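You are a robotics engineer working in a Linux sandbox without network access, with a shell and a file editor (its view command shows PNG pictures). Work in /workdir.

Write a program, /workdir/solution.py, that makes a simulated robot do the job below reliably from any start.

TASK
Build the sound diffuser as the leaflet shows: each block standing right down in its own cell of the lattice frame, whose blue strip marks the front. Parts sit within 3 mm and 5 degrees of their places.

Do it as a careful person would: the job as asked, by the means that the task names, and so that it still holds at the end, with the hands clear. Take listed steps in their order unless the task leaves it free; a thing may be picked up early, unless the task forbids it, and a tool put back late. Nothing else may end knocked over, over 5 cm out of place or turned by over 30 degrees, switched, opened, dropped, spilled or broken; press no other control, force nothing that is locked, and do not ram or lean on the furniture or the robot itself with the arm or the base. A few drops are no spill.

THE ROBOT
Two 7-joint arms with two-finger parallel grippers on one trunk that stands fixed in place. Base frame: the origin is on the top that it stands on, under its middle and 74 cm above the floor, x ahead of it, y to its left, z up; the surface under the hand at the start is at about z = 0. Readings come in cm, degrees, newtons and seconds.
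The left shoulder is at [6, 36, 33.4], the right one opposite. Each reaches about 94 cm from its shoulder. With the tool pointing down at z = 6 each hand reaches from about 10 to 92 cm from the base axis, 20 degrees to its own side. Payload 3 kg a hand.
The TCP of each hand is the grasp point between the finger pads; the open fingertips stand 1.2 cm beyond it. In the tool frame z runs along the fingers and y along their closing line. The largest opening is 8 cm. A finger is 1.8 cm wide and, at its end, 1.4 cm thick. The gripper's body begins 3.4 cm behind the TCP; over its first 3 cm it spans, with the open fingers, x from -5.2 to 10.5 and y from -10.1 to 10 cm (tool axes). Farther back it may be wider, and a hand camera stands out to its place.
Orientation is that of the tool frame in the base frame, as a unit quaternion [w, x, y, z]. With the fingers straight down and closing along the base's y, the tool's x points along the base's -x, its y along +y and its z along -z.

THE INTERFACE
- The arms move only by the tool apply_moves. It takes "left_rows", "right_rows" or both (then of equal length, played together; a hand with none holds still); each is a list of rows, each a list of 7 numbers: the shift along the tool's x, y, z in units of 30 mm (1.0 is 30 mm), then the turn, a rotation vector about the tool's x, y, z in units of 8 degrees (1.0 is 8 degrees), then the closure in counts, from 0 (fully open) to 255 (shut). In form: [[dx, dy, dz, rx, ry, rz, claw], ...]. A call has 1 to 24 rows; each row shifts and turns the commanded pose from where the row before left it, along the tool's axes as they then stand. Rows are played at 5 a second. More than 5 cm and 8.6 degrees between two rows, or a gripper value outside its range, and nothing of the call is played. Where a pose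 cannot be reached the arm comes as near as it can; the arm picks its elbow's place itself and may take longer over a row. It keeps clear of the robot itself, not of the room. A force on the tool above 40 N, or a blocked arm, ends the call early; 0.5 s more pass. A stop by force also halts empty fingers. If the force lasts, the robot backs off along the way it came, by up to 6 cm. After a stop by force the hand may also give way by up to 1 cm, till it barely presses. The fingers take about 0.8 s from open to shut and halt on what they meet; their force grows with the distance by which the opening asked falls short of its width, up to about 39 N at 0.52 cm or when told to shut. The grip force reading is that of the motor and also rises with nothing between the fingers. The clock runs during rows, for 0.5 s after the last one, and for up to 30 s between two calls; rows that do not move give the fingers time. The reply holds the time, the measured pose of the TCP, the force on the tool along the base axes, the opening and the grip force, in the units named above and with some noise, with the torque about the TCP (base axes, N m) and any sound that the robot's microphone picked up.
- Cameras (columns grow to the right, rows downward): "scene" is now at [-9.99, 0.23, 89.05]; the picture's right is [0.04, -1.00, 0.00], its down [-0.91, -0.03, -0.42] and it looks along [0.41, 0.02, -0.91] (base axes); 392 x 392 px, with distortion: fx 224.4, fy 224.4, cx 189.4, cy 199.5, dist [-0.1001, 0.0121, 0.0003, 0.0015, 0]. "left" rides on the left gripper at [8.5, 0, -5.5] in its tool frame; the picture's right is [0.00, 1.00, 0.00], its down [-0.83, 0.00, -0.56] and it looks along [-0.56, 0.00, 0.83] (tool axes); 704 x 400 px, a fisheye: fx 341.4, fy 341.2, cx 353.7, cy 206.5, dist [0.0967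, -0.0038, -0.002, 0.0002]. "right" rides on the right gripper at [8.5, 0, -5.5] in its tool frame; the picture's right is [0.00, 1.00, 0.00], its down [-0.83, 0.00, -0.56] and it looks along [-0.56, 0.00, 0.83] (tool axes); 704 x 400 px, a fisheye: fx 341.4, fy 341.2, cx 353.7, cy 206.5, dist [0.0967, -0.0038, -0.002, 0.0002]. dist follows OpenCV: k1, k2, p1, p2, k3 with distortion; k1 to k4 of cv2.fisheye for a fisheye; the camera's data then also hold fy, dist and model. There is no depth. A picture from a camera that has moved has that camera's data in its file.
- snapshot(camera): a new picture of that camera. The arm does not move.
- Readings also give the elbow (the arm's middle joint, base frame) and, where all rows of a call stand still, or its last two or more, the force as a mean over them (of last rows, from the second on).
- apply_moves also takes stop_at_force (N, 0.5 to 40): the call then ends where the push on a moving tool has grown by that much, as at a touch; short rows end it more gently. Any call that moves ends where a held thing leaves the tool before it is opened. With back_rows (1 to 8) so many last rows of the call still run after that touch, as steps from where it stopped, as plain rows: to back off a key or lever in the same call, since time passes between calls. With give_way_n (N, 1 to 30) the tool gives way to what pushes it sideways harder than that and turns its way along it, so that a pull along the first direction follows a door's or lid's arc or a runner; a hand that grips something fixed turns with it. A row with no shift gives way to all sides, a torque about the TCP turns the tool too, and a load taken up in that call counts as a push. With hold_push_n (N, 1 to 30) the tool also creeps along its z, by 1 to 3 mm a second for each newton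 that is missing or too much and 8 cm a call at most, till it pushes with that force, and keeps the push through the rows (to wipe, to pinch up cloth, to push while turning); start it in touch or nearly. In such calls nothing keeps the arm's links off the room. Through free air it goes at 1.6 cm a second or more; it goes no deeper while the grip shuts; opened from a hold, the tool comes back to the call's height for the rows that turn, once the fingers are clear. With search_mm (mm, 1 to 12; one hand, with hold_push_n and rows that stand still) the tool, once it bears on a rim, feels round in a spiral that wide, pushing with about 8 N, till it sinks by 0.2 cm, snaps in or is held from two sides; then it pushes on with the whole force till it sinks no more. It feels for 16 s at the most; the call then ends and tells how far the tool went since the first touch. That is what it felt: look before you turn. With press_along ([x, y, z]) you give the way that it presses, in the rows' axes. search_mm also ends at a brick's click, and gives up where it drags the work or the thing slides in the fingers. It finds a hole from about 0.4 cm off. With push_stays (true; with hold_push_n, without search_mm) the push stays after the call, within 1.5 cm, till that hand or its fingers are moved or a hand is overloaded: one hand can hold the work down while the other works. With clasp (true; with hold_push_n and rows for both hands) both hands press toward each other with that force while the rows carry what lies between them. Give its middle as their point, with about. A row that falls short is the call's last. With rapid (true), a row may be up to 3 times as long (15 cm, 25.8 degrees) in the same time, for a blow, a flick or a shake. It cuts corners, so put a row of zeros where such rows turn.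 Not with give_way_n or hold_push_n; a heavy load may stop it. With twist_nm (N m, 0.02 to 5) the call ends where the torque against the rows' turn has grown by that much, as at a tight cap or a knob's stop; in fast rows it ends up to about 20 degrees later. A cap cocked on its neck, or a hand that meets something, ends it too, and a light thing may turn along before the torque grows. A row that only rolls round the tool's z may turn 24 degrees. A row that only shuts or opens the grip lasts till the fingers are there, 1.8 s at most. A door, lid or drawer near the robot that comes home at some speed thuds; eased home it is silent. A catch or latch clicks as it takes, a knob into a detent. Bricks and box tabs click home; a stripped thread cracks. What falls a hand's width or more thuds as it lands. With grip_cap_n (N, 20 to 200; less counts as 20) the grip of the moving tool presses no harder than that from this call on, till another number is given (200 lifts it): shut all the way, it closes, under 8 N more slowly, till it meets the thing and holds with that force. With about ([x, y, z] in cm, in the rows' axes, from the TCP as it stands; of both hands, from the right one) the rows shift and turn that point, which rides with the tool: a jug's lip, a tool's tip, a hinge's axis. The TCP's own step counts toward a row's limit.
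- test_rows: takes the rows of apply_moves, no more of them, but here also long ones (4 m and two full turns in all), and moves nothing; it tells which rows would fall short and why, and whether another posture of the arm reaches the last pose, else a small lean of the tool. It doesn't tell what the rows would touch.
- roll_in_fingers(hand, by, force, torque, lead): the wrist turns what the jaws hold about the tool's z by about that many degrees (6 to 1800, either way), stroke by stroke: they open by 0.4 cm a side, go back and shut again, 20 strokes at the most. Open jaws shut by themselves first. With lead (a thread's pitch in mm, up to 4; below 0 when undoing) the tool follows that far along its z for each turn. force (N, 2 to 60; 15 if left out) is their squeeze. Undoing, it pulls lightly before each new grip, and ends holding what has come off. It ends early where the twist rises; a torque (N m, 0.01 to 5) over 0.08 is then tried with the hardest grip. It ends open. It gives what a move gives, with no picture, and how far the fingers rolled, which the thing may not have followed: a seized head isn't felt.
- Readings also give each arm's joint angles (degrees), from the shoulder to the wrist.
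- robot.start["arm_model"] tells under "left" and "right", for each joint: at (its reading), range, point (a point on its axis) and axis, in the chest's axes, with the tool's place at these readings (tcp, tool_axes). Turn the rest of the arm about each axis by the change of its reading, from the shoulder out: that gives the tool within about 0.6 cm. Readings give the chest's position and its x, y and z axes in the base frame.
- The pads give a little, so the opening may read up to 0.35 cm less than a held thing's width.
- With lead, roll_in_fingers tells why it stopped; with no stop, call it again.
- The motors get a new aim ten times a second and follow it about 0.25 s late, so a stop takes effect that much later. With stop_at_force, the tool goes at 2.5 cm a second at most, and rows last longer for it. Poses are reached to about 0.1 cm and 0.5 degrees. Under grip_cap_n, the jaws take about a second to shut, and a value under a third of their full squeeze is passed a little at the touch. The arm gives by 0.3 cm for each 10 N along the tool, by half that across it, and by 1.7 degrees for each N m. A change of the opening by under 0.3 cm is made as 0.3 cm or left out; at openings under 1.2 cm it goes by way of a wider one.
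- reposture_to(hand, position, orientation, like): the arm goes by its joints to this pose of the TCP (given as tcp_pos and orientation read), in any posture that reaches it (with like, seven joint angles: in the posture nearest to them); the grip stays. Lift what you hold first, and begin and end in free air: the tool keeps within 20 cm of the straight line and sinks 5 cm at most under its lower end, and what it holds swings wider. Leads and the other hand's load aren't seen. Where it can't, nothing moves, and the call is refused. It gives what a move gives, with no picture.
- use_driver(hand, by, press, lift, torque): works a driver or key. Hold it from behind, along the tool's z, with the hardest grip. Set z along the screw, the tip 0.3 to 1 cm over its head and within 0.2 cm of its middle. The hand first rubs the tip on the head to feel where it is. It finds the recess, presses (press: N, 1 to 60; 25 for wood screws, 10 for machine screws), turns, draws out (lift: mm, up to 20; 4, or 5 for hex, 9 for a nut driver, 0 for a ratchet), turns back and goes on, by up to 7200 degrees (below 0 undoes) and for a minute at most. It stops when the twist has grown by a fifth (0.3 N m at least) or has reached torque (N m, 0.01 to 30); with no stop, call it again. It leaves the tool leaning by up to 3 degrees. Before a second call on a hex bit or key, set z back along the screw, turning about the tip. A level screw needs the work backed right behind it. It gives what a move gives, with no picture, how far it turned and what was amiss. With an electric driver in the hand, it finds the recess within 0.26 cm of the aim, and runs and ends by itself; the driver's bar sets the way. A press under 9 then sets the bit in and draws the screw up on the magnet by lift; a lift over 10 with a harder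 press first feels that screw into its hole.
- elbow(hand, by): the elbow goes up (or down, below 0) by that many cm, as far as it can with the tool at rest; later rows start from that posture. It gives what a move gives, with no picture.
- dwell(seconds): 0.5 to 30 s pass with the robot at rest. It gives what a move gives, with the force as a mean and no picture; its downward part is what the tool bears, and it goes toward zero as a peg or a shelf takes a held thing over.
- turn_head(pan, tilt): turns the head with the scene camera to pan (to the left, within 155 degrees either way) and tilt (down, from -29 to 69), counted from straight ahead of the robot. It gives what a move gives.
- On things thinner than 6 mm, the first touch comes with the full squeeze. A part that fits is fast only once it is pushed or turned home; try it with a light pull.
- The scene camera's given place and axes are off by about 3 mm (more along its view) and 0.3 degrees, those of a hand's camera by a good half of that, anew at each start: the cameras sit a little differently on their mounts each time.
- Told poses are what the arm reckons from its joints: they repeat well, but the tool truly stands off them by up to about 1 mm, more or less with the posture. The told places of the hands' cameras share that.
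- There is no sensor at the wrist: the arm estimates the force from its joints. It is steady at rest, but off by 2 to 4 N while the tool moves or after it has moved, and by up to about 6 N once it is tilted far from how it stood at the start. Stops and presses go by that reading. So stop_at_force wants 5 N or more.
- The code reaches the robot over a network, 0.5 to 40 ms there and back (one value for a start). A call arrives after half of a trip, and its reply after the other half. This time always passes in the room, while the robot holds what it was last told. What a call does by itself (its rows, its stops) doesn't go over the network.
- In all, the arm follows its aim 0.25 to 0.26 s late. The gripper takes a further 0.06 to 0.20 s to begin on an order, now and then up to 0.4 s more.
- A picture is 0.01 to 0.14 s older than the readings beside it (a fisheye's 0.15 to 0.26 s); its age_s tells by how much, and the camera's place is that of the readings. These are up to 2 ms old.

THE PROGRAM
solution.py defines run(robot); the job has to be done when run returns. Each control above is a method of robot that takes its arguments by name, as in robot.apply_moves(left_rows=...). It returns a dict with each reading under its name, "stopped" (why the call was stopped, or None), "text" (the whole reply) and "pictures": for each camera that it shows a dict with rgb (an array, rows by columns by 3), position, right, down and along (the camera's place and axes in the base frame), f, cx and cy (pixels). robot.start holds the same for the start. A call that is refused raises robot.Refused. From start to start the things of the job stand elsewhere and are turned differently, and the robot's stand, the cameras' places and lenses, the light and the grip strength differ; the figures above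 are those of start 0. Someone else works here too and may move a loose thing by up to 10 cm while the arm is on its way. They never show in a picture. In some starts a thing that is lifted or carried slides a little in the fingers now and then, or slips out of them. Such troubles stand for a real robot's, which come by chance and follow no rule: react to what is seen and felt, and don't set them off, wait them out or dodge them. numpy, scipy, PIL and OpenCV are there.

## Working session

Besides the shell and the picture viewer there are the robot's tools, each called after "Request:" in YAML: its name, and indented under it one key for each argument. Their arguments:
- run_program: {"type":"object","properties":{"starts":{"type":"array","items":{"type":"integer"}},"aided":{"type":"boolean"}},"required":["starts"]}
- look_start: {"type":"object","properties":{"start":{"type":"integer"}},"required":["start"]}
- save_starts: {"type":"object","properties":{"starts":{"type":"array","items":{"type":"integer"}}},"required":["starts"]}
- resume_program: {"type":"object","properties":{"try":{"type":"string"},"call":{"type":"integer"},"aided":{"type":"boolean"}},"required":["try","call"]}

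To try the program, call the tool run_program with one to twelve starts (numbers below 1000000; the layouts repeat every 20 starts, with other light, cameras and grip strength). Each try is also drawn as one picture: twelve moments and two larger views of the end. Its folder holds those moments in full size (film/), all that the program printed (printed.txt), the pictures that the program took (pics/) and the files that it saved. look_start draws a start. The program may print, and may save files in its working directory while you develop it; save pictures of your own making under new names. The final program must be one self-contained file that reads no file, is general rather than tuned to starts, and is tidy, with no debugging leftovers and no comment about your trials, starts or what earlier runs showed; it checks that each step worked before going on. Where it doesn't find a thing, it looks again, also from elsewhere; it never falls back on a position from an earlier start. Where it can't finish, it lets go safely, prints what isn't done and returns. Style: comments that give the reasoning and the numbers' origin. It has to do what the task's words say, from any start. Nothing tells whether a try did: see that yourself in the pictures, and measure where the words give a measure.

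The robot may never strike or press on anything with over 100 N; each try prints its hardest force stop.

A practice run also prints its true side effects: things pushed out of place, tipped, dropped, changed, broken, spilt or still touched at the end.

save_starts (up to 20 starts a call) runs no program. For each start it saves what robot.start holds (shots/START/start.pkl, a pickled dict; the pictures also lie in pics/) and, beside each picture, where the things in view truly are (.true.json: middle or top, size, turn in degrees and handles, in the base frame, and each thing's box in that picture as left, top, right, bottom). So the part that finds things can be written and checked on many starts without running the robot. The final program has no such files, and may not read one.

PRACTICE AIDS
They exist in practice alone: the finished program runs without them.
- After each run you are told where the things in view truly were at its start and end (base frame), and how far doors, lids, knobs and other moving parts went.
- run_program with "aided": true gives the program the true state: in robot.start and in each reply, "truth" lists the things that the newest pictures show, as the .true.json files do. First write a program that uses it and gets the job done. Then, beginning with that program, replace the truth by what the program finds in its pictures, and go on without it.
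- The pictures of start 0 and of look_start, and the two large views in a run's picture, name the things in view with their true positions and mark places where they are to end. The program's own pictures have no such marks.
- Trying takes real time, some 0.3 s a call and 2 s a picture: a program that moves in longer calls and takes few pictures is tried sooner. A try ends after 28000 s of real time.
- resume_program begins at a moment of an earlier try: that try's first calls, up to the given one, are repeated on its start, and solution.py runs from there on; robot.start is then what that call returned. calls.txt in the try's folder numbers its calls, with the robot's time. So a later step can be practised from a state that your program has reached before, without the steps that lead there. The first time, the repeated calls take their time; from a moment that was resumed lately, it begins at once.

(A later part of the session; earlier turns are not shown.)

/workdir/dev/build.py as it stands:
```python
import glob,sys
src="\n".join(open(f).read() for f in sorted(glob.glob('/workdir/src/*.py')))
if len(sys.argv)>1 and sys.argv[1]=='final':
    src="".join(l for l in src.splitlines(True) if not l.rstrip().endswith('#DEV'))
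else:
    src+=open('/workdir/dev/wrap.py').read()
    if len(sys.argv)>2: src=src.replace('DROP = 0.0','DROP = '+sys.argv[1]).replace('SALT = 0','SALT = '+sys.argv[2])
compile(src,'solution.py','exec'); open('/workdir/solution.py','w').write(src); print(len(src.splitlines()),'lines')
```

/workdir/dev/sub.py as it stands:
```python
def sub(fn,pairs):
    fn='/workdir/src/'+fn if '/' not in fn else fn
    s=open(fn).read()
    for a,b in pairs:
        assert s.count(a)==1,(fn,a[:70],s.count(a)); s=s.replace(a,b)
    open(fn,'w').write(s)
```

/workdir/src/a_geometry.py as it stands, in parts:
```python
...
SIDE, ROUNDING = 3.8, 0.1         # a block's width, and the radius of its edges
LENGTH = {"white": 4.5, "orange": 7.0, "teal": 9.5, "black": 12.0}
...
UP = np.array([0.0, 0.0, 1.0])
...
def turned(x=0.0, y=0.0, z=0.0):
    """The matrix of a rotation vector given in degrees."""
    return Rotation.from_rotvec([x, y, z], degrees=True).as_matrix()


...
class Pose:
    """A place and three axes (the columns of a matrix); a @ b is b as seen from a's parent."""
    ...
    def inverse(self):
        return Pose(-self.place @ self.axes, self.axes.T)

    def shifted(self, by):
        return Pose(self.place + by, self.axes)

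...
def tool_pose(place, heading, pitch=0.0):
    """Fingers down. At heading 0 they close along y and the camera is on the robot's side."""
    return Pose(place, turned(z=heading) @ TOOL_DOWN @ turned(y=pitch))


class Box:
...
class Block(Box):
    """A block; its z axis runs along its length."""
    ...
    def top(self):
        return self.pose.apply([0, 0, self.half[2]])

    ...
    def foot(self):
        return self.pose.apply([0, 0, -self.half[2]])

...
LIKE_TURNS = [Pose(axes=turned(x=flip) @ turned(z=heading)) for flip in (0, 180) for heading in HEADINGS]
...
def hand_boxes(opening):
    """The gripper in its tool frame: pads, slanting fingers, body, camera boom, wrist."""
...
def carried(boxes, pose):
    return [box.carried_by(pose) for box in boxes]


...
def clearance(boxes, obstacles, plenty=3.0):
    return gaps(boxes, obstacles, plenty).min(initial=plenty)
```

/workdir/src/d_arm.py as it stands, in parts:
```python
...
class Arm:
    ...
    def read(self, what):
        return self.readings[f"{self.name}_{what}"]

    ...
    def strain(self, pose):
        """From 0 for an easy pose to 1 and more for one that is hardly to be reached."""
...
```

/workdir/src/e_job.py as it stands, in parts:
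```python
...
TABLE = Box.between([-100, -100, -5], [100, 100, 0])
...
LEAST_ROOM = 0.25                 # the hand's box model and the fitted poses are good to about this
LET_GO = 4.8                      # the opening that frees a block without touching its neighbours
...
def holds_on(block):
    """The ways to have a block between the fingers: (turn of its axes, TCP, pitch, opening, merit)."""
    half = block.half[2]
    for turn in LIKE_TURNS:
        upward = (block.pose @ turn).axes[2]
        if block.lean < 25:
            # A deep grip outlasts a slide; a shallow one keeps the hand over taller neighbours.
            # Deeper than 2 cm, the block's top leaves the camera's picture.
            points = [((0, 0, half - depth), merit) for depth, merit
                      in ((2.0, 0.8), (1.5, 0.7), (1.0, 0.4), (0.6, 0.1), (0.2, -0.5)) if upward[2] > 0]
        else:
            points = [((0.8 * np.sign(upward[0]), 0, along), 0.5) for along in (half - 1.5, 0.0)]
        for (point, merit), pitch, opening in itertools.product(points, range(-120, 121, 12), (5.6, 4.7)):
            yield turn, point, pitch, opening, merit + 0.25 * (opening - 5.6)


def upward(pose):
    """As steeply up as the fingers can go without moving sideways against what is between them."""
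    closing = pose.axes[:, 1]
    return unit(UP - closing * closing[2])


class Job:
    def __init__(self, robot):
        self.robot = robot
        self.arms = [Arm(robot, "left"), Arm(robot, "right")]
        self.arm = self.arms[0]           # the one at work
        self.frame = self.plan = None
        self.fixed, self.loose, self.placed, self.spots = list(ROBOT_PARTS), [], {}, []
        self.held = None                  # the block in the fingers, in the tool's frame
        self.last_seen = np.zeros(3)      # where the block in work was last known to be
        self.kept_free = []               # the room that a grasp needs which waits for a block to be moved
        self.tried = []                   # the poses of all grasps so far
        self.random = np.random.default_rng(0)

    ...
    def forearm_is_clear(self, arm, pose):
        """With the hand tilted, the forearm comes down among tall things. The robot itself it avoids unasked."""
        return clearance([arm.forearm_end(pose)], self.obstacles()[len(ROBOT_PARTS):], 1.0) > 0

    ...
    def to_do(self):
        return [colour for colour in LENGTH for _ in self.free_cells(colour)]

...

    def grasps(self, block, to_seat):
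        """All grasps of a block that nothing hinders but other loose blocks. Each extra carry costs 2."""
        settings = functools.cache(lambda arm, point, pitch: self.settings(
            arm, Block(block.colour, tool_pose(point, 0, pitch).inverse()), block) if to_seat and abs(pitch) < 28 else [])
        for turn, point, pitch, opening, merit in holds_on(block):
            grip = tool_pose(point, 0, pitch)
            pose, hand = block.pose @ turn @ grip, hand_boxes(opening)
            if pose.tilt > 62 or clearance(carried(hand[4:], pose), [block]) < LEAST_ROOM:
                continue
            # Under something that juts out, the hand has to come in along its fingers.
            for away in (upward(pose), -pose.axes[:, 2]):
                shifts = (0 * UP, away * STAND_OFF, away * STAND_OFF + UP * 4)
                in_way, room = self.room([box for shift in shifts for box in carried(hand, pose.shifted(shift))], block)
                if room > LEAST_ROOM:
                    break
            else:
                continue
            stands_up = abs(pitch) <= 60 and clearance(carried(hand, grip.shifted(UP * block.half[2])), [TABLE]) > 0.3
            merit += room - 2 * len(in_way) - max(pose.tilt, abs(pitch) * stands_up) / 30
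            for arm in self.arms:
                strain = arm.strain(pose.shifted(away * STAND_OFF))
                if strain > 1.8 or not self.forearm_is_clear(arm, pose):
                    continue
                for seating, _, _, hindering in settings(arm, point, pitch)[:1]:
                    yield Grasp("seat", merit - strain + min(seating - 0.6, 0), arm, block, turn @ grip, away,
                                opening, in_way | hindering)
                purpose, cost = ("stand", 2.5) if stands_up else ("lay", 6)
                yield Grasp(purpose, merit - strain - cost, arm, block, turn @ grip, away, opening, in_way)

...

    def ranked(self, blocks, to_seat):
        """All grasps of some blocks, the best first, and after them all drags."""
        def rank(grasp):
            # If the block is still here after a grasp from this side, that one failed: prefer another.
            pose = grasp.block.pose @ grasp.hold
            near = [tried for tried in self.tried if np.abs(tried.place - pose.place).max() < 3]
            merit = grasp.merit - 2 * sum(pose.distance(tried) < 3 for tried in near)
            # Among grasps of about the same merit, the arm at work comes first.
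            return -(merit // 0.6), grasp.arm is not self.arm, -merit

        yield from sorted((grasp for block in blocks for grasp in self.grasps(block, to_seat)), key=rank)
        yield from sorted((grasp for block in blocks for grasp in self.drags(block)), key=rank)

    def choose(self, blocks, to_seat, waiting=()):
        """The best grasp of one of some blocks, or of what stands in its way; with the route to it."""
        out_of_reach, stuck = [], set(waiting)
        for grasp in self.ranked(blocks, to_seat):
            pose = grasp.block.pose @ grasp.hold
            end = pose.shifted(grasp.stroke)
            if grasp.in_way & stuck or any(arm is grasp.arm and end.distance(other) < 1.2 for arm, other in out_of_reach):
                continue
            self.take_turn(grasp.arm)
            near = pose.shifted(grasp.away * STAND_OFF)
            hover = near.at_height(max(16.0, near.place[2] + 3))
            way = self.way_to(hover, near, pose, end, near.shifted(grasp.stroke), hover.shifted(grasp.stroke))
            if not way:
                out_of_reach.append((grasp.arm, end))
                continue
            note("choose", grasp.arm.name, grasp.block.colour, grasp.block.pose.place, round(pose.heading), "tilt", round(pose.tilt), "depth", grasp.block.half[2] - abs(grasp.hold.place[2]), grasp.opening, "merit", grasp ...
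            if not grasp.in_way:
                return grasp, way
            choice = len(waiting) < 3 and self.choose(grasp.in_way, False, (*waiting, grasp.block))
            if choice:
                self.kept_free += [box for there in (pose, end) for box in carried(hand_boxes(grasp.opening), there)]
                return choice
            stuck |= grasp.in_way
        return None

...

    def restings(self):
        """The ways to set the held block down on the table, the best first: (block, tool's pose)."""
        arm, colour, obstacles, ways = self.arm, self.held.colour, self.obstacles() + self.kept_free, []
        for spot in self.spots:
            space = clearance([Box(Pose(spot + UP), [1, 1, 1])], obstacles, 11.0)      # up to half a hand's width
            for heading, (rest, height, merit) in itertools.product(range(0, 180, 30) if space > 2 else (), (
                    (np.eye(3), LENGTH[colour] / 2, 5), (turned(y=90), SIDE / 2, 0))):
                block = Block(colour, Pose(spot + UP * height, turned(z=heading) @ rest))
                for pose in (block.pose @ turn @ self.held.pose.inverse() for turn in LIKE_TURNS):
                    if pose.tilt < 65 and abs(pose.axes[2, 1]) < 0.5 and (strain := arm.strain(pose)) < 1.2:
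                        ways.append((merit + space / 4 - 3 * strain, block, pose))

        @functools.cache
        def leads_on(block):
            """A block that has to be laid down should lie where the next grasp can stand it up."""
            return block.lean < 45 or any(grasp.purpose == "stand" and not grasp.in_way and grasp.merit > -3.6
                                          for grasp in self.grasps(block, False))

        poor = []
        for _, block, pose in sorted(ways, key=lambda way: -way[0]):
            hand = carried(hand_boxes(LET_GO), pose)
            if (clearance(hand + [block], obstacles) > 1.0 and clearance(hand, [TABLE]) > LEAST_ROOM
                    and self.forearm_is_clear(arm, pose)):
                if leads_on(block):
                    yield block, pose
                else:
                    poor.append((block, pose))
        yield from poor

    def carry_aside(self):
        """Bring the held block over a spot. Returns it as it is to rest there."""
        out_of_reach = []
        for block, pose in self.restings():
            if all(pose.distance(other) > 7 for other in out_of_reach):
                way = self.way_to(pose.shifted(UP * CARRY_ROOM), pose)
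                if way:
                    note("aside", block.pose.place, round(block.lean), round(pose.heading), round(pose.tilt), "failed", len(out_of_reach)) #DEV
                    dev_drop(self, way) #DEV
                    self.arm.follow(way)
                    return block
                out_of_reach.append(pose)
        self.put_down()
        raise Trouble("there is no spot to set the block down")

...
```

```bash
cd /workdir; export OMP_NUM_THREADS=1 OPENBLAS_NUM_THREADS=1; f() { python3 dev/sim.py $1 $(($1+1)) 20 | grep -v "^carry\|^fails" | sed 's/choose //; s/depth.*merit//; s/in_way/w/; s/failed/f/' | cut -c1-110; }; f 187 > /tmp/o1 & (f 190; f 195) > /tmp/o2; wait; cat /tmp/o1 /tmp/o2
```

```text
187 lay 5 placed 4 orange [1. 0. 5.] lean 90 FAIL extra 18 drags 0 tests 82 cpu 124 []
right orange [31.96 16.09  3.56] 20 tilt 12  1.22 seat  w 0 f 0
right orange [33.56 24.68  3.54] 177 tilt 12  1.15 seat  w 0 f 0
left orange [ 31.77 -24.85   3.53] 171 tilt 12  -0.39 seat  w 1 f 0
left orange [ 31.77 -24.85   3.53] 171 tilt 12  -1.24 stand  w 0 f 0
aside [36.  39.   3.5] 0 -30 12 f 0
left orange [36.  39.   3.5] -30 tilt 12  -0.26 seat  w 1 f 0
left orange [36.  39.   3.5] -30 tilt 12  -1.10 stand  w 0 f 0
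aside [36.  39.   3.5] 0 -30 12 f 0
left orange [36.  39.   3.5] 60 tilt 12  -0.38 seat  w 1 f 0
left orange [36.  39.   3.5] -120 tilt 12  -1.15 stand  w 0 f 0
aside [39.  39.   3.5] 0 -90 12 f 0
left orange [39.  39.   3.5] 0 tilt 0  0.15 seat  w 1 f 0
left orange [39.  39.   3.5] 0 tilt 0  -0.70 stand  w 0 f 0
aside [39.  39.   3.5] 0 -30 0 f 0
left orange [39.  39.   3.5] -30 tilt 0  0.16 seat  w 1 f 0
left orange [39.  39.   3.5] -30 tilt 0  -0.70 stand  w 0 f 0
aside [39.  39.   3.5] 0 -30 0 f 0
left orange [39.  39.   3.5] -120 tilt 0  0.11 seat  w 1 f 0
190 lay 8 placed 8 teal [ 8. -2.  5.] lean 90 FAIL extra -1 drags 0 tests 6 cpu 41 ['TROUBLE no teal block can
left teal [41.09 26.35  4.82] -82 tilt 0  1.80 seat  w 0 f 0
left teal [ 38.77 -29.69   4.78] -176 tilt 12  1.38 seat  w 0 f 0
left teal [40.51 15.03  4.82] -14 tilt 12  1.11 seat  w 0 f 0
TROUBLE no teal block can be taken
TROUBLE no teal block can be taken
TROUBLE no teal block can be taken
TROUBLE no teal block can be taken
TROUBLE no teal block can be taken
TROUBLE no teal block can be taken
TROUBLE no teal block can be taken
TROUBLE no teal block can be taken
TROUBLE no teal block can be taken
TROUBLE no teal block can be taken
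195 lay 16 placed 0 white [-1. -4.  5.] lean 90 OK extra 10 drags 2 tests 45 cpu 46 []
left white [ 21.3  -18.81   2.23] 179 tilt 0  1.38 seat  w 0 f 0
left white [ 8.11 -5.48  2.25] 4 tilt 48  -2.88 stand  w 0 f 0
aside [27.   39.    2.25] 0 0 48 f 0
right white [27.   39.    2.25] 180 tilt 12  0.45 seat  w 0 f 3
right white [18.69 25.43  2.28] 163 tilt 12  -3.00 seat  w 2 f 0
right orange [26.23 25.09  3.53] 102 tilt 0  -2.31 stand  w 0 f 0
aside [ 3.  15.   3.5] 0 150 0 f 0
right white [18.69 25.43  2.28] 163 tilt 12  -1.00 seat  w 1 f 0
right orange [26.42 18.79  3.57] 170 tilt 12  -1.12 stand  w 0 f 0
aside [12.  -9.   3.5] 0 90 12 f 0
right white [18.69 25.43  2.28] 163 tilt 12  1.00 seat  w 0 f 0
left white [28.69 -1.47  4.6 ] -135 tilt 0  3.73 drag [ -4.65 -17.39] w 1 f 0
left orange [ 27.17 -13.27   3.56] -178 tilt 12  -1.16 stand  w 0 f 0
aside [51.  39.   3.5] 0 0 12 f 0
left white [28.69 -1.47  4.6 ] -135 tilt 0  4.73 drag [ -4.65 -17.39] w 0 f 0
left white [ 24.04 -18.86   1.9 ] -120 tilt 6  -8.70 lay  w 2 f 0
left teal [ 33.89 -24.35   4.81] -163 tilt 12  -1.11 stand  w 0 f 0
```

```bash
cd /workdir; cat > /tmp/e.py <<'E'
exec(open('/workdir/dev/sub.py').read())
sub('e_job.py',[
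('''            points = [((0.8 * np.sign(upward[0]), 0, along), 0.5) for along in (half - 1.5, 0.0)]
''','''            points = [((rise * np.sign(upward[0]), 0, along), merit) for along in (half - 1.5, 0.0)
                      for rise, merit in ((0.8, 0.5), (1.8, -0.7))]
'''),
('''    def grasps(self, block, to_seat):
        """All grasps of a block that nothing hinders but other loose blocks. Each extra carry costs 2."""
''','''    def grasps(self, block):
        """All grasps of a block that nothing hinders but other loose blocks. Each extra carry costs 2."""
        to_seat = block.colour == self.to_do()[0]
'''),
('def ranked(self, blocks, to_seat):','def ranked(self, blocks):'),
('for grasp in self.grasps(block, to_seat))','for grasp in self.grasps(block))'),
('def choose(self, blocks, to_seat, waiting=()):','def choose(self, blocks, waiting=()):'),
('self.ranked(blocks, to_seat)','self.ranked(blocks)'),
('self.choose(grasp.in_way, False, (','self.choose(grasp.in_way, ('),
('self.grasps(block, False))','self.grasps(block))'),
('''        self.kept_free = []
        choice = self.choose([block for block in self.loose if block.colour == colour], True)
''','''        self.kept_free, blocks = [], [block for block in self.loose if block.colour == colour]
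        # A block that has fallen comes first, before more are seated round it and hem it in.
        fallen = [block for block in blocks if min(block.foot[2], block.top[2]) > 1]
        choice = self.choose(fallen) or self.choose([block for block in blocks if block not in fallen])
'''),
])
E
python3 /tmp/e.py
export OMP_NUM_THREADS=1 OPENBLAS_NUM_THREADS=1; (python3 dev/sim.py 100 200 > /tmp/s1.txt 2>&1 &  python3 dev/sim.py 200 300 > /tmp/s2.txt 2>&1; wait); cat /tmp/s1.txt /tmp/s2.txt | cut -c1-200
```

```text
Still running in the background as job /tmp/bash_jobs.1000/e28d10f97f1c (pid 6369).
```

```bash
cat /tmp/s1.txt /tmp/s2.txt | cut -c1-200
```

```text
129 lay 3 placed 6 orange [ 8. -7.  5.] lean 90 OK extra 4 drags 3 tests 14 cpu 38 []
150 lay 10 placed 0 white [3. 4. 5.] lean 90 OK extra 17 drags 0 tests 46 cpu 65 []
167 lay 16 placed 1 white [  2. -11.   3.] lean 90 OK extra 5 drags 0 tests 23 cpu 20 []
180 lay 12 placed 9 teal [-12.  -8.   3.] lean 90 OK extra 5 drags 0 tests 52 cpu 18 []
195 lay 16 placed 0 white [-1. -4.  5.] lean 90 OK extra 4 drags 0 tests 27 cpu 16 []
fails 0 of 100 extra [21 46 24  4  2  2  0  0  0  0  0  0  0  0  0  0  0  1] cpu 8.0
226 lay 2 placed 10 teal [14.  8.  2.] lean 90 OK extra 5 drags 4 tests 14 cpu 24 []
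279 lay 16 placed 0 white [-18.  -1.   2.] lean 90 OK extra 5 drags 0 tests 35 cpu 21 []
291 lay 11 placed 3 white [  2. -16.   2.] lean 90 OK extra 7 drags 0 tests 34 cpu 19 []
295 lay 1 placed 2 white [-13. -30.   2.] lean 90 OK extra 4 drags 0 tests 15 cpu 13 []
fails 0 of 100 extra [16 41 34  5  1  2  0  1] cpu 7.0
```

```bash
cd /workdir; export OMP_NUM_THREADS=1 OPENBLAS_NUM_THREADS=1; f() { python3 dev/sim.py $1 $(($1+1)) 22 | grep -v "^carry\|^fails" | sed 's/choose //; s/depth.*merit//; s/in_way/w/; s/failed/f/' | cut -c1-110; }; f 150 > /tmp/o1 & (f 291) > /tmp/o2; wait; cat /tmp/o1 /tmp/o2
```

```text
150 lay 10 placed 0 white [3. 4. 5.] lean 90 OK extra 17 drags 0 tests 46 cpu 56 []
right white [33.2   6.91  4.6 ] 117 tilt 30  -3.18 stand  w 0 f 0
aside [ 3.  18.   1.9] 90 30 30 f 0
right white [ 3.  18.   1.9] 30 tilt 30  -3.17 stand  w 0 f 0
aside [ 3.  18.   1.9] 90 30 30 f 0
right white [ 3.  18.   1.9] 30 tilt 30  -3.17 stand  w 0 f 0
aside [ 3.  18.   1.9] 90 30 30 f 0
right white [ 3.  18.   1.9] -150 tilt 18  -5.30 lay  w 0 f 0
aside [12.  15.   1.9] 90 -180 18 f 0
right white [12.  15.   1.9] 0 tilt 30  -3.33 stand  w 0 f 0
aside [ 3.  18.   1.9] 90 30 30 f 0
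right white [ 3.  18.   1.9] 30 tilt 6  -5.44 lay  w 0 f 0
aside [ 3.  15.   1.9] 90 -180 6 f 0
right white [ 3.  15.   1.9] 180 tilt 30  -3.02 stand  w 0 f 0
aside [ 3.  18.   1.9] 90 150 30 f 1
right white [ 3.  18.   1.9] 150 tilt 30  -3.00 stand  w 0 f 0
aside [ 3.  18.   1.9] 90 150 30 f 1
right white [ 3.  18.   1.9] 150 tilt 30  -3.00 stand  w 0 f 0
aside [ 3.  18.   1.9] 90 150 30 f 1
right white [ 3.  18.   1.9] 150 tilt 6  -5.27 lay  w 0 f 0
aside [ 3.  15.   1.9] 90 -180 6 f 0
right white [ 3.  15.   1.9] 180 tilt 6  -4.70 lay  w 0 f 0
aside [ 3.  15.   1.9] 90 180 6 f 0
291 lay 11 placed 3 white [  2. -16.   2.] lean 90 OK extra 7 drags 0 tests 34 cpu 19 []
right white [ 36.52 -18.69   1.9 ] 126 tilt 30  -9.73 lay  w 2 f 0
right orange [ 30.57 -17.38   3.58] 7 tilt 12  -1.18 stand  w 0 f 0
aside [ 3.  15.   3.5] 0 150 12 f 0
right white [ 36.52 -18.69   1.9 ] 126 tilt 30  -7.73 lay  w 1 f 0
right teal [ 41.37 -18.49   4.84] 86 tilt 0  -2.95 stand  w 1 f 0
right black [ 47.9  -17.38   6.01] 3 tilt 0  -0.73 stand  w 0 f 0
aside [24. 33.  6.] 0 150 0 f 0
right white [ 36.52 -18.69   1.9 ] 126 tilt 30  -7.73 lay  w 1 f 0
right teal [ 41.37 -18.49   4.84] 86 tilt 0  -0.95 stand  w 0 f 0
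aside [15.   18.    4.75] 0 120 0 f 0
right white [ 36.52 -18.69   1.9 ] 126 tilt 30  -5.73 lay  w 0 f 0
aside [ 12.  -18.    1.9] 90 60 30 f 0
right white [ 12.  -18.    1.9] -120 tilt 30  -3.59 stand  w 0 f 0
aside [ 12.  -18.    1.9] 90 -120 30 f 4
left white [ 12.  -18.    1.9] -120 tilt 6  -4.70 lay  w 0 f 0
aside [42.  39.   1.9] 90 -90 6 f 0
left white [42.  39.   1.9] -90 tilt 30  -3.01 stand  w 0 f 0
aside [42.   39.    2.25] 0 0 60 f 0
left white [42.   39.    2.25] 0 tilt 0  1.40 seat  w 0 f 0
```

```bash
cd /workdir; cat > /tmp/e.py <<'E'
exec(open('/workdir/dev/sub.py').read())
s=open('/workdir/src/e_job.py').read()
old=s[s.index('    def restings(self):'):s.index('    def carry_aside(self):')]
new='''    def restings(self, arm, held, standing):
        """All ways to set a held block down on a spot, standing or lying: (merit, block, tool's pose)."""
        obstacles = self.obstacles() + self.kept_free
        rest = Pose(UP * held.half[2]) if standing else Pose(UP * SIDE / 2, turned(y=90))
        holds = [Pose(axes=turned(z=heading)) @ rest for heading in range(0, 180, 30)]
        holds = [(hold, hold @ turn @ held.pose.inverse()) for hold in holds for turn in LIKE_TURNS]
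        holds = [(hold, pose) for hold, pose in holds if pose.tilt < 65 and abs(pose.axes[2, 1]) < 0.5
                 and clearance(carried(hand_boxes(LET_GO), pose), [TABLE]) > LEAST_ROOM]
        for spot in self.spots:
            space = clearance([Box(Pose(spot + UP), [1, 1, 1])], obstacles, 11.0)      # up to half a hand's width
            for hold, pose in holds if space > 2 else ():
                block, pose = Block(held.colour, hold.shifted(spot)), pose.shifted(spot)
                if ((strain := arm.strain(pose)) < 0.8 and self.forearm_is_clear(arm, pose)
                        and clearance([block, *carried(hand_boxes(LET_GO), pose)], obstacles, 1.1) > 1.0):
                    yield space / 4 - 3 * strain, block, pose

    def can_stand(self, arm, colour, pitch):
        """Whether an arm has a spot to stand up a block that it grips near the end at some pitch."""
        if (arm, colour, pitch) not in self.standable:
            held = Block(colour, tool_pose([0, 0, LENGTH[colour] / 2 - 1.0], 0, pitch).inverse())
            self.standable[arm, colour, pitch] = any(self.restings(arm, held, True))
        return self.standable[arm, colour, pitch]

    def best_restings(self):
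        """Standing if the grip allows it; else lying where the next grasp can stand it up; else anyhow."""
        def ranked(standing):
            return [way[1:] for way in sorted(self.restings(self.arm, self.held, standing), key=lambda way: -way[0])]

        yield from ranked(True)
        lying = ranked(False)
        yield from ((block, pose) for block, pose in lying[:100] if any(
            grasp.purpose == "stand" and grasp.merit > -3.6 for grasp in self.grasps(block)))
        yield from lying

'''
sub('e_job.py',[(old,new),
('for block, pose in self.restings():','for block, pose in self.best_restings():'),
('''                purpose, cost = ("stand", 2.5) if stands_up else ("lay", 6)
''','''                stands = stands_up and (block.lean < 25 or self.can_stand(arm, block.colour, pitch))
                purpose, cost = ("stand", 2.5) if stands else ("lay", 6)
'''),
('''        self.tried = []   ''','''        self.standable = {}               # what can_stand has found out since the last move
        self.tried = []   '''),
('''        self.kept_free, blocks = [], [block for block in self.loose if block.colour == colour]
''','''        self.kept_free, self.standable = [], {}
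        blocks = [block for block in self.loose if block.colour == colour]
'''),
])
E
python3 /tmp/e.py
export OMP_NUM_THREADS=1 OPENBLAS_NUM_THREADS=1; ( (python3 dev/sim.py 150 151; python3 dev/sim.py 0 30) > /tmp/s1.txt 2>&1 &  (python3 dev/sim.py 291 292; python3 dev/sim.py 300 330) > /tmp/s2.txt 2>&1; wait); cat /tmp/s1.txt /tmp/s2.txt | cut -c1-200
```

```text
150 lay 10 placed 0 white [3. 4. 5.] lean 90 OK extra 7 drags 0 tests 32 cpu 91 []
fails 0 of 1 extra [0 0 0 0 0 0 0 1] cpu 91.0
fails 0 of 30 extra [ 4 12  9  5] cpu 11.0
291 lay 11 placed 3 white [  2. -16.   2.] lean 90 OK extra 6 drags 0 tests 22 cpu 22 []
fails 0 of 1 extra [0 0 0 0 0 0 1] cpu 22.0
fails 0 of 30 extra [ 5 14  8  3] cpu 8.0
```

```bash
cd /workdir; python3 dev/build.py
```

```text
1591 lines
```

Request:
run_program:
  starts: [13,14,15,16,17,18,19]
  aided: true

```text
start 13: the program did not end by itself; ended at 12936 s after 16975 calls; force stops 0; side effects: df white0 is still touched; picture: runs/024_start13/film.png
truly, at the start (base frame, cm): white block middle [17.7, 24.2, 2.3], turned -61.0 degrees; white block middle [15.7, 11.4, 2.3], turned -66.0 degrees; white block middle [17.6, -4.3, 2.3], turned -115.0 degrees; white block middle [20.7, -13.6, 2.3], turned -76.0 degrees; orange block middle [31.0, 24.5, 3.5], turned -82.0 degrees; orange block middle [31.7, 18.4, 3.5], turned -91.0 degrees; orange block middle [31.8, -13.1, 3.5], turned -97.0 degrees; orange block middle [31.6, -21.2, 3.5], turned -94.0 degrees; teal block middle [38.1, 29.7, 4.8], turned -102.0 degrees; teal block middle [39.9, 18.6, 4.8], turned -92.0 degrees; teal block middle [39.6, -13.9, 4.8], turned -80.0 degrees; teal block middle [43.7, -19.9, 4.8], turned -86.0 degrees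; black block middle [46.4, 26.9, 6.0], turned -81.0 degrees; black block middle [46.1, 19.6, 6.0], turned -91.0 degrees; black block middle [46.4, -13.1, 6.0], turned -100.0 degrees; black block middle [41.4, -26.1, 6.0], turned -62.0 degrees
truly, at the end (base frame, cm): white block middle [37.1, -4.0, 8.1], turned 131.0 degrees; white block middle [28.4, 0.3, 3.8], turned -90.0 degrees; white block middle [41.5, 4.8, 3.8], turned 180.0 degrees; white block middle [32.8, 9.1, 3.8], turned 0.0 degrees; orange block middle [31.0, 24.5, 3.5], turned -82.0 degrees; orange block middle [31.7, 18.4, 3.5], turned -91.0 degrees; orange block middle [31.8, -13.1, 3.5], turned -97.0 degrees; orange block middle [31.6, -21.2, 3.5], turned -94.0 degrees; teal block middle [38.1, 29.7, 4.8], turned -102.0 degrees; teal block middle [39.9, 18.6, 4.8], turned -92.0 degrees; teal block middle [39.6, -13.9, 4.8], turned -80.0 degrees; teal block middle [43.7, -19.9, 4.8], turned -86.0 degrees; black block middle [46.4, 26.9, 6.0], turned -81.0 degrees; black block middle [46.1, 19.6, 6.0], turned -91.0 degrees; black block middle [46.4, -13.1, 6.0], turned -100.0 degrees; black block middle [41.4, -26.1, 6.0], turned -62.0 degrees

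start 14: the program ran to its end; ended at 948 s after 664 calls; force stops 0; side effects: none; picture: runs/024_start14/film.png
truly, at the start (base frame, cm): white block middle [14.1, 14.6, 2.3], turned -92.0 degrees; white block middle [17.1, 8.3, 2.3], turned -120.0 degrees; white block middle [17.2, -17.8, 2.3], turned -72.0 degrees; white block middle [18.3, -24.8, 2.3], turned -87.0 degrees; orange block middle [32.8, 20.8, 3.5], turned -103.0 degrees; orange block middle [33.8, 13.7, 3.5], turned -80.0 degrees; orange block middle [30.9, -18.0, 3.5], turned -86.0 degrees; orange block middle [32.8, -24.2, 3.5], turned -78.0 degrees; teal block middle [39.7, 21.9, 4.8], turned -84.0 degrees; teal block middle [39.8, 12.8, 4.8], turned -88.0 degrees; teal block middle [39.3, -18.3, 4.8], turned -88.0 degrees; teal block middle [42.8, -28.2, 4.8], turned -83.0 degrees; black block middle [46.2, 23.7, 6.0], turned -116.0 degrees; black block middle [45.4, 13.3, 6.0], turned -91.0 degrees; black block middle [46.6, -18.1, 6.0], turned -91.0 degrees; black block middle [49.1, -28.3, 6.0], turned -92.0 degrees
truly, at the end (base frame, cm): white block middle [41.6, -0.3, 3.8], turned -90.0 degrees; white block middle [28.4, -4.7, 3.8], turned 180.0 degrees; white block middle [32.8, 4.1, 3.8], turned -90.0 degrees; white block middle [37.2, -9.1, 3.8], turned 0.0 degrees; orange block middle [37.2, -0.3, 5.0], turned -90.0 degrees; orange block middle [41.7, -9.1, 5.0], turned 1.0 degrees; orange block middle [28.4, 4.1, 5.0], turned 90.0 degrees; orange block middle [32.8, -4.7, 5.0], turned -180.0 degrees; teal block middle [37.3, -4.7, 6.3], turned -180.0 degrees; teal block middle [41.6, 4.2, 6.3], turned -180.0 degrees; teal block middle [32.9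, -9.1, 6.3], turned 1.0 degrees; teal block middle [28.4, -0.4, 6.3], turned 0.0 degrees; black block middle [41.6, -4.7, 7.5], turned 179.0 degrees; black block middle [32.8, -0.3, 7.5], turned 0.0 degrees; black block middle [37.2, 4.1, 7.5], turned 0.0 degrees; black block middle [28.4, -9.2, 7.5], turned 0.0 degrees
cpu 118 robot 947 calls 664 troubles 0 drops 0 slid 0

start 15: the program ran to its end; ended at 1019 s after 691 calls; force stops 0; side effects: none; picture: runs/024_start15/film.png
truly, at the start (base frame, cm): white block middle [18.2, 9.8, 2.3], turned -123.0 degrees; white block middle [24.7, 15.3, 2.3], turned -105.0 degrees; white block middle [15.6, -8.9, 2.3], turned -64.0 degrees; white block middle [18.0, -21.8, 2.3], turned -59.0 degrees; orange block middle [31.9, 19.6, 3.5], turned -80.0 degrees; orange block middle [33.1, 12.6, 3.5], turned -95.0 degrees; orange block middle [32.1, -20.3, 3.5], turned -93.0 degrees; orange block middle [32.9, -26.8, 3.5], turned -98.0 degrees; teal block middle [40.5, 23.5, 4.8], turned -83.0 degrees; teal block middle [41.0, 17.7, 4.8], turned -93.0 degrees; teal block middle [38.9, -19.0, 4.8], turned -88.0 degrees; teal block middle [42.3, -25.3, 4.8], turned -72.0 degrees; black block middle [33.0, 27.0, 6.0], turned -96.0 degrees; black block middle [48.2, 16.1, 6.0], turned -97.0 degrees; black block middle [46.4, -18.6, 6.0], turned -83.0 degrees; black block middle [52.0, -25.8, 6.0], turned -73.0 degrees
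truly, at the end (base frame, cm): white block middle [41.6, -0.3, 3.8], turned -90.0 degrees; white block middle [37.2, -9.1, 3.8], turned 180.0 degrees; white block middle [32.8, 4.1, 3.8], turned -90.0 degrees; white block middle [28.4, -4.6, 3.8], turned 0.0 degrees; orange block middle [41.6, -9.0, 5.0], turned 90.0 degrees; orange block middle [28.3, 4.2, 5.0], turned 0.0 degrees; orange block middle [37.2, -0.2, 5.0], turned 90.0 degrees; orange block middle [32.8, -4.6, 5.0], turned -180.0 degrees; teal block middle [41.6, 4.2, 6.3], turned -90.0 degrees; teal block middle [28.3, -0.2, 6.3], turned -180.0 degrees; teal block middle [37.2, -4.6, 6.3], turned 0.0 degrees; teal block middle [32.8, -9.1, 6.3], turned -90.0 degrees; black block middle [41.6, -4.6, 7.5], turned 90.0 degrees; black block middle [32.7, -0.3, 7.5], turned 180.0 degrees; black block middle [28.4, -9.1, 7.5], turned 180.0 degrees; black block middle [37.1, 4.2, 7.5], turned 0.0 degrees
cpu 138 robot 1018 calls 691 troubles 0 drops 0 slid 0

start 16: the program ran to its end; ended at 1699 s after 979 calls; force stops 0; side effects: none; picture: runs/024_start16/film.png
truly, at the start (base frame, cm): white block middle [18.8, 25.4, 2.3], turned -107.0 degrees; white block middle [12.8, 5.5, 2.3], turned -54.0 degrees; white block middle [8.2, -5.3, 2.3], turned -86.0 degrees; white block middle [21.4, -18.7, 2.3], turned -92.0 degrees; orange block middle [26.4, 25.1, 3.5], turned -80.0 degrees; orange block middle [26.5, 18.9, 3.5], turned -100.0 degrees; orange block middle [27.2, -13.1, 3.5], turned -88.0 degrees; orange block middle [27.4, -24.1, 3.5], turned -105.0 degrees; teal block middle [34.2, 24.3, 4.8], turned -70.0 degrees; teal block middle [33.7, 18.2, 4.8],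 turned -94.0 degrees; teal block middle [34.1, -13.3, 4.8], turned -89.0 degrees; teal block middle [34.0, -24.2, 4.8], turned -73.0 degrees; black block middle [42.9, 27.9, 6.0], turned -120.0 degrees; black block middle [40.7, 20.8, 6.0], turned -83.0 degrees; black block middle [41.8, -13.3, 6.0], turned -86.0 degrees; black block middle [41.5, -23.2, 6.0], turned -70.0 degrees
truly, at the end (base frame, cm): white block middle [27.8, 9.1, 3.8], turned 180.0 degrees; white block middle [36.6, 4.7, 3.8], turned -179.0 degrees; white block middle [32.3, -4.1, 3.8], turned 0.0 degrees; white block middle [23.5, 0.4, 3.8], turned 0.0 degrees; orange block middle [27.9, 0.3, 5.0], turned 0.0 degrees; orange block middle [23.5, 9.1, 5.0], turned -91.0 degrees; orange block middle [32.3, 4.7, 5.0], turned -90.0 degrees; orange block middle [18.1, -26.8, 3.5], turned -104.0 degrees; teal block middle [34.2, 24.3, 4.8], turned -70.0 degrees; teal block middle [33.7, 18.2, 4.8], turned -94.0 degrees; teal block middle [34.1, -13.3, 4.8], turned -89.0 degrees; teal block middle [34.0, -24.2, 4.8], turned -73.0 degrees; black block middle [42.9, 27.9, 6.0], turned -120.0 degrees; black block middle [40.7, 20.8, 6.0], turned -83.0 degrees; black block middle [41.8, -13.3, 6.0], turned -86.0 degrees; black block middle [41.5, -23.2, 6.0], turned -70.0 degrees
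Not done (no block could be brought to its cell). Blocks that are not in their cells: orange, teal, teal, teal, teal, black, black, black, black.
cpu 549 robot 1699 calls 979 troubles 12 drops 0 slid 0

start 17: the program ran to its end; ended at 1244 s after 859 calls; force stops 0; side effects: none; picture: runs/024_start17/film.png
truly, at the start (base frame, cm): white block middle [23.5, 26.5, 2.3], turned -52.0 degrees; white block middle [17.0, 5.8, 2.3], turned -61.0 degrees; white block middle [16.7, -11.0, 2.3], turned -81.0 degrees; white block middle [24.7, -12.5, 2.3], turned -84.0 degrees; orange block middle [32.2, 27.6, 3.5], turned -102.0 degrees; orange block middle [32.0, 19.2, 3.5], turned -83.0 degrees; orange block middle [30.6, -13.1, 3.5], turned -81.0 degrees; orange block middle [31.1, -22.7, 3.5], turned -79.0 degrees; teal block middle [38.5, 25.3, 4.8], turned -86.0 degrees; teal block middle [39.6, 18.8, 4.8], turned -92.0 degrees; teal block middle [40.1, -13.2, 4.8], turned -94.0 degrees; teal block middle [37.9, -18.8, 4.8], turned -88.0 degrees; black block middle [45.4, 25.7, 6.0], turned -81.0 degrees; black block middle [45.8, 18.8, 6.0], turned -88.0 degrees; black block middle [46.0, -14.0, 6.0], turned -88.0 degrees; black block middle [45.7, -20.2, 6.0], turned -65.0 degrees
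truly, at the end (base frame, cm): white block middle [28.4, 0.3, 3.8], turned -90.0 degrees; white block middle [41.6, 4.7, 3.8], turned -180.0 degrees; white block middle [32.8, 9.1, 3.8], turned 0.0 degrees; white block middle [37.2, -4.0, 3.8], turned 0.0 degrees; orange block middle [41.7, -4.1, 5.0], turned -90.0 degrees; orange block middle [32.8, 0.3, 5.0], turned 90.0 degrees; orange block middle [28.5, 9.1, 5.0], turned 90.0 degrees; orange block middle [37.3, 4.8, 5.0], turned -90.0 degrees; teal block middle [32.8, -4.1, 6.3], turned -90.0 degrees; teal block middle [41.6, 9.1, 6.3], turned -180.0 degrees; teal block middle [28.4, 4.7, 6.3], turned -90.0 degrees; teal block middle [37.3, 0.3, 6.3], turned 0.0 degrees; black block middle [37.2, 9.1, 7.5], turned 90.0 degrees; black block middle [32.8, 4.7, 7.5], turned -180.0 degrees; black block middle [41.7, 0.3, 7.5], turned 0.0 degrees; black block middle [28.4, -4.1, 7.5], turned 180.0 degrees
cpu 197 robot 1243 calls 859 troubles 2 drops 0 slid 0

start 18: the program ran to its end; ended at 939 s after 648 calls; force stops 0; side effects: none; picture: runs/024_start18/film.png
truly, at the start (base frame, cm): white block middle [22.3, 15.1, 2.3], turned -54.0 degrees; white block middle [16.1, 4.5, 2.3], turned -89.0 degrees; white block middle [13.0, -11.5, 2.3], turned -60.0 degrees; white block middle [21.5, -24.9, 2.3], turned -60.0 degrees; orange block middle [30.9, 16.4, 3.5], turned -86.0 degrees; orange block middle [31.9, 7.9, 3.5], turned -76.0 degrees; orange block middle [30.6, -22.8, 3.5], turned -89.0 degrees; orange block middle [32.6, -34.0, 3.5], turned -69.0 degrees; teal block middle [38.6, 18.1, 4.8], turned -85.0 degrees; teal block middle [38.5, 8.6, 4.8], turned -87.0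 degrees; teal block middle [38.1, -22.3, 4.8], turned -89.0 degrees; teal block middle [39.8, -28.8, 4.8], turned -84.0 degrees; black block middle [46.5, 16.9, 6.0], turned -94.0 degrees; black block middle [46.5, 9.7, 6.0], turned -84.0 degrees; black block middle [45.5, -23.2, 6.0], turned -87.0 degrees; black block middle [40.4, -36.7, 6.0], turned -63.0 degrees
truly, at the end (base frame, cm): white block middle [37.2, -14.1, 3.8], turned -90.0 degrees; white block middle [28.4, -9.7, 3.8], turned 180.0 degrees; white block middle [41.6, -5.2, 3.8], turned 90.0 degrees; white block middle [32.8, -0.8, 3.8], turned 0.0 degrees; orange block middle [28.5, -0.8, 5.0], turned -90.0 degrees; orange block middle [41.6, -14.0, 5.0], turned 0.0 degrees; orange block middle [37.3, -5.3, 5.0], turned -90.0 degrees; orange block middle [32.8, -9.6, 5.0], turned -90.0 degrees; teal block middle [28.4, -5.2, 6.3], turned -180.0 degrees; teal block middle [41.6, -0.8, 6.3], turned -180.0 degrees; teal block middle [37.3, -9.6, 6.3], turned 0.0 degrees; teal block middle [32.8, -14.0, 6.3], turned -90.0 degrees; black block middle [28.5, -14.1, 7.5], turned 180.0 degrees; black block middle [41.6, -9.7, 7.5], turned -180.0 degrees; black block middle [32.8, -5.2, 7.5], turned -180.0 degrees; black block middle [37.2, -0.8, 7.5], turned 90.0 degrees
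cpu 129 robot 938 calls 648 troubles 0 drops 0 slid 0

start 19: the program ran to its end; ended at 1006 s after 652 calls; force stops 0; side effects: none; picture: runs/024_start19/film.png
truly, at the start (base frame, cm): white block middle [13.7, 16.9, 2.3], turned -87.0 degrees; white block middle [13.8, 9.8, 2.3], turned -99.0 degrees; white block middle [13.8, -11.9, 2.3], turned -103.0 degrees; white block middle [26.8, -24.6, 2.3], turned -110.0 degrees; orange block middle [27.5, 28.2, 3.5], turned -33.0 degrees; orange block middle [27.4, 20.9, 3.5], turned -74.0 degrees; orange block middle [29.5, -13.2, 3.5], turned -85.0 degrees; orange block middle [14.5, -20.3, 3.5], turned -88.0 degrees; teal block middle [35.5, 24.5, 4.8], turned -77.0 degrees; teal block middle [34.5, 18.7, 4.8], turned -85.0 degrees; teal block middle [35.2, -13.8, 4.8], turned -89.0 degrees; teal block middle [33.4, -19.8, 4.8], turned -81.0 degrees; black block middle [42.3, 27.1, 6.0], turned -96.0 degrees; black block middle [42.1, 17.9, 6.0], turned -89.0 degrees; black block middle [47.6, -13.8, 6.0], turned -90.0 degrees; black block middle [42.6, -21.0, 6.0], turned -105.0 degrees
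truly, at the end (base frame, cm): white block middle [36.7, 4.7, 3.8], turned -90.0 degrees; white block middle [27.8, 9.0, 3.8], turned 180.0 degrees; white block middle [23.5, 0.3, 3.8], turned -90.0 degrees; white block middle [32.2, -4.1, 3.8], turned -90.0 degrees; orange block middle [23.5, 9.1, 5.0], turned 0.0 degrees; orange block middle [32.2, 4.6, 5.0], turned -90.0 degrees; orange block middle [36.6, -4.1, 5.0], turned 90.0 degrees; orange block middle [27.9, 0.3, 5.0], turned -180.0 degrees; teal block middle [32.2, 0.3, 6.3], turned 180.0 degrees; teal block middle [27.8, -4.1, 6.3], turned -90.0 degrees; teal block middle [36.7, 9.1, 6.3], turned -90.0 degrees; teal block middle [23.4, 4.7, 6.3], turned -180.0 degrees; black block middle [36.7, 0.2, 7.5], turned -180.0 degrees; black block middle [27.9, 4.7, 7.5], turned -180.0 degrees; black block middle [32.3, 9.1, 7.5], turned -90.0 degrees; black block middle [23.4, -4.2, 7.5], turned -180.0 degrees
cpu 136 robot 1005 calls 652 troubles 0 drops 0 slid 0
```

```bash
cd /workdir; ls runs/024_start13 | head; awk '{print $4}' runs/024_start13/calls.txt | uniq -c | tail -12; awk '{print $4}' runs/024_start13/calls.txt | uniq -c | head -150 | wc -l; tail -3 runs/024_start13/calls.txt | cut -c1-200; grep -n "" runs/024_start13/calls.txt | sed -n '205,250p' | cut -c1-60 | paste - - - ; cat runs/024_start13/printed.txt | head; ls runs/024_start13/pics | tail -4
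```

```text
calls.txt
film
film.png
pics
printed.txt
solution.py
      4 apply_moves
      1 dwell
      1 snapshot
      2 apply_moves
      1 dwell
      1 snapshot
      4 apply_moves
      1 test_rows
      4 apply_moves
      1 dwell
      1 snapshot
  16764 apply_moves
142
16973 12935.0 s apply_moves
16974 12935.7 s apply_moves
16975 12936.5 s apply_moves
205:205 272.9 s test_rows	206:206 274.0 s apply_moves	207:207 278.4 s apply_moves
208:208 280.3 s apply_moves	209:209 281.0 s apply_moves	210:210 282.2 s dwell
211:211 282.2 s snapshot	212:212 285.4 s apply_moves	213:213 286.1 s apply_moves
214:214 286.9 s apply_moves	215:215 287.6 s apply_moves	216:216 288.4 s apply_moves
217:217 289.1 s apply_moves	218:218 289.9 s apply_moves	219:219 290.6 s apply_moves
220:220 291.4 s apply_moves	221:221 292.1 s apply_moves	222:222 292.9 s apply_moves
223:223 293.6 s apply_moves	224:224 294.4 s apply_moves	225:225 295.1 s apply_moves
226:226 295.9 s apply_moves	227:227 296.6 s apply_moves	228:228 297.4 s apply_moves
229:229 298.1 s apply_moves	230:230 298.9 s apply_moves	231:231 299.6 s apply_moves
232:232 300.4 s apply_moves	233:233 301.1 s apply_moves	234:234 301.9 s apply_moves
235:235 302.6 s apply_moves	236:236 303.4 s apply_moves	237:237 304.1 s apply_moves
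238:238 304.9 s apply_moves	239:239 305.6 s apply_moves	240:240 306.4 s apply_moves
241:241 307.1 s apply_moves	242:242 307.9 s apply_moves	243:243 308.6 s apply_moves
244:244 309.4 s apply_moves	245:245 310.1 s apply_moves	246:246 310.9 s apply_moves
247:247 311.6 s apply_moves	248:248 312.4 s apply_moves	249:249 313.1 s apply_moves
250:250 313.9 s apply_moves		
231_right.json
231_right.png
243_right.json
243_right.png
```

```bash
cd /workdir; grep -a "choose\|hunt\|aside\|down \|SOUND\|TROU\|gone\|REFU" runs/024_start16/notes.txt | cut -c1-150 | awk '$1>480' | head -50; grep -a "TROU" runs/024_start17/notes.txt | cut -c1-150
```

```text
488  735.2 choose left orange [ 27.15 -13.17   3.56] -179 tilt 12 depth 2.00 5.60 merit 1.36 seat  in_way 0 failed 0
527  790.6 choose right orange [20.71 32.68  3.43] 131 tilt 23 depth 1.50 5.60 merit 0.20 seat  in_way 0 failed 0
556  830.8 TROUBLE no orange block can be taken
593  874.9 hunt orange [28.  1. 10.] [27.86  0.36  5.2 ] lean 1.42 q 0.00 3
593  874.9 hunt orange [32.  5. 10.] [32.24  4.09  5.15] lean 5.59 q 0.00 3
612  926.4 hunt orange [24.  9. 10.] [23.11  9.27  5.09] lean 6.36 q 0.00 3
614  941.6 hunt orange [-1.  9. 14.] [-0.99  9.88 13.71] lean 69.94 q 0.30 0
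615  941.6 choose left orange [-0.99  9.88 13.71] -90 tilt 45 depth 1.50 5.60 merit -4.28 stand  in_way 0 failed 0
628  982.7 TROUBLE the fingers did not close on the block
657 1018.9 hunt orange [-1.  9. 15.] [-3.01  9.31 11.6 ] lean 82.34 q 0.28 1
657 1018.9 hunt orange [-4. 13. 15.] [-2.08  9.6  12.58] lean 84.15 q 0.26 1
657 1018.9 hunt orange [-5.  9. 12.] [-4.62  6.69  9.93] lean 82.19 q 0.33 1
664 1053.2 choose right orange [-4.62  6.69  9.93] -105 tilt 53 depth 1.50 5.60 merit -2.90 stand  in_way 0 failed 1
678 1076.4 TROUBLE the fingers did not close on the block
700 1104.5 hunt orange [-5.  9. 11.] [-5.61  6.38  8.89] lean 84.19 q 0.32 0
705 1130.6 choose right orange [-5.61  6.38  8.89] -89 tilt 53 depth 1.50 5.60 merit -3.06 stand  in_way 0 failed 1
709 1141.8 SOUND ['right hand out of reach, approached as far as the arm can: row 2 (row 2: joint 1, 2 at its end (1 is at the shoulder); short by 0.7
709 1141.8 TROUBLE the arm fell short
734 1174.5 choose right orange [-5.63  6.4   8.88] -89 tilt 53 depth 1.50 5.60 merit -3.06 stand  in_way 0 failed 1
738 1185.3 SOUND ['right hand out of reach, approached as far as the arm can: row 2 (row 2: joint 1, 2 at its end (1 is at the shoulder); short by 0.7
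738 1185.3 TROUBLE the arm fell short
757 1208.0 gone orange [-5.63  6.4   8.88] 0.28
758 1210.5 hunt orange [-6.  7.  9.] [-7.88  5.21  6.51] lean 77.02 q 0.37 0
772 1306.5 choose right orange [-7.88  5.21  6.51] -90 tilt 49 depth 1.50 5.60 merit -6.38 lay  in_way 0 failed 27
784 1330.6 TROUBLE the block is not where it was
804 1357.7 hunt orange [-6.  7.  9.] [-6.48  6.49  7.97] lean 89.14 q 0.37 0
827 1408.2 choose right orange [-6.48  6.49  7.97] -89 tilt 50 depth 1.50 5.60 merit -3.29 stand  in_way 0 failed 6
831 1420.8 SOUND ['right hand out of reach, approached as far as the arm can: row 2 (row 2: joint 1, 2 at its end (1 is at the shoulder); short by 0.5
831 1420.8 TROUBLE the arm fell short
832 1421.5 SOUND ['right hand out of reach, approached as far as the arm can: row 1 (row 1: joint 1, 2 at its end (1 is at the shoulder); short by 1.1
860 1457.1 choose left orange [-6.49  6.5   7.96] -91 tilt 53 depth 1.50 5.60 merit -3.04 stand  in_way 0 failed 2
871 1473.0 TROUBLE the block is not where it was
891 1497.1 hunt orange [-6.  7.  9.] [-6.75  6.2   7.66] lean 82.23 q 0.35 0
913 1552.4 choose right orange [-6.75  6.2   7.66] -90 tilt 46 depth 1.50 5.60 merit -6.32 lay  in_way 0 failed 14
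925 1590.7 TROUBLE the block is not where it was
945 1616.4 hunt orange [-6.  7.  9.] [-6.15  6.3   8.31] lean 83.59 q 0.33 0
948 1652.1 choose right orange [-6.15  6.3   8.31] -90 tilt 55 depth 3.50 4.70 merit -3.50 stand  in_way 0 failed 0
959 1671.6 TROUBLE the block is not where it was
979 1699.0 hunt orange [-6.  7.  9.] [-6.52  6.5   7.94] lean 88.24 q 0.38 0
151  206.8 TROUBLE the block does not stand right in its cell
418  592.9 TROUBLE the block slipped out of the fingers
```

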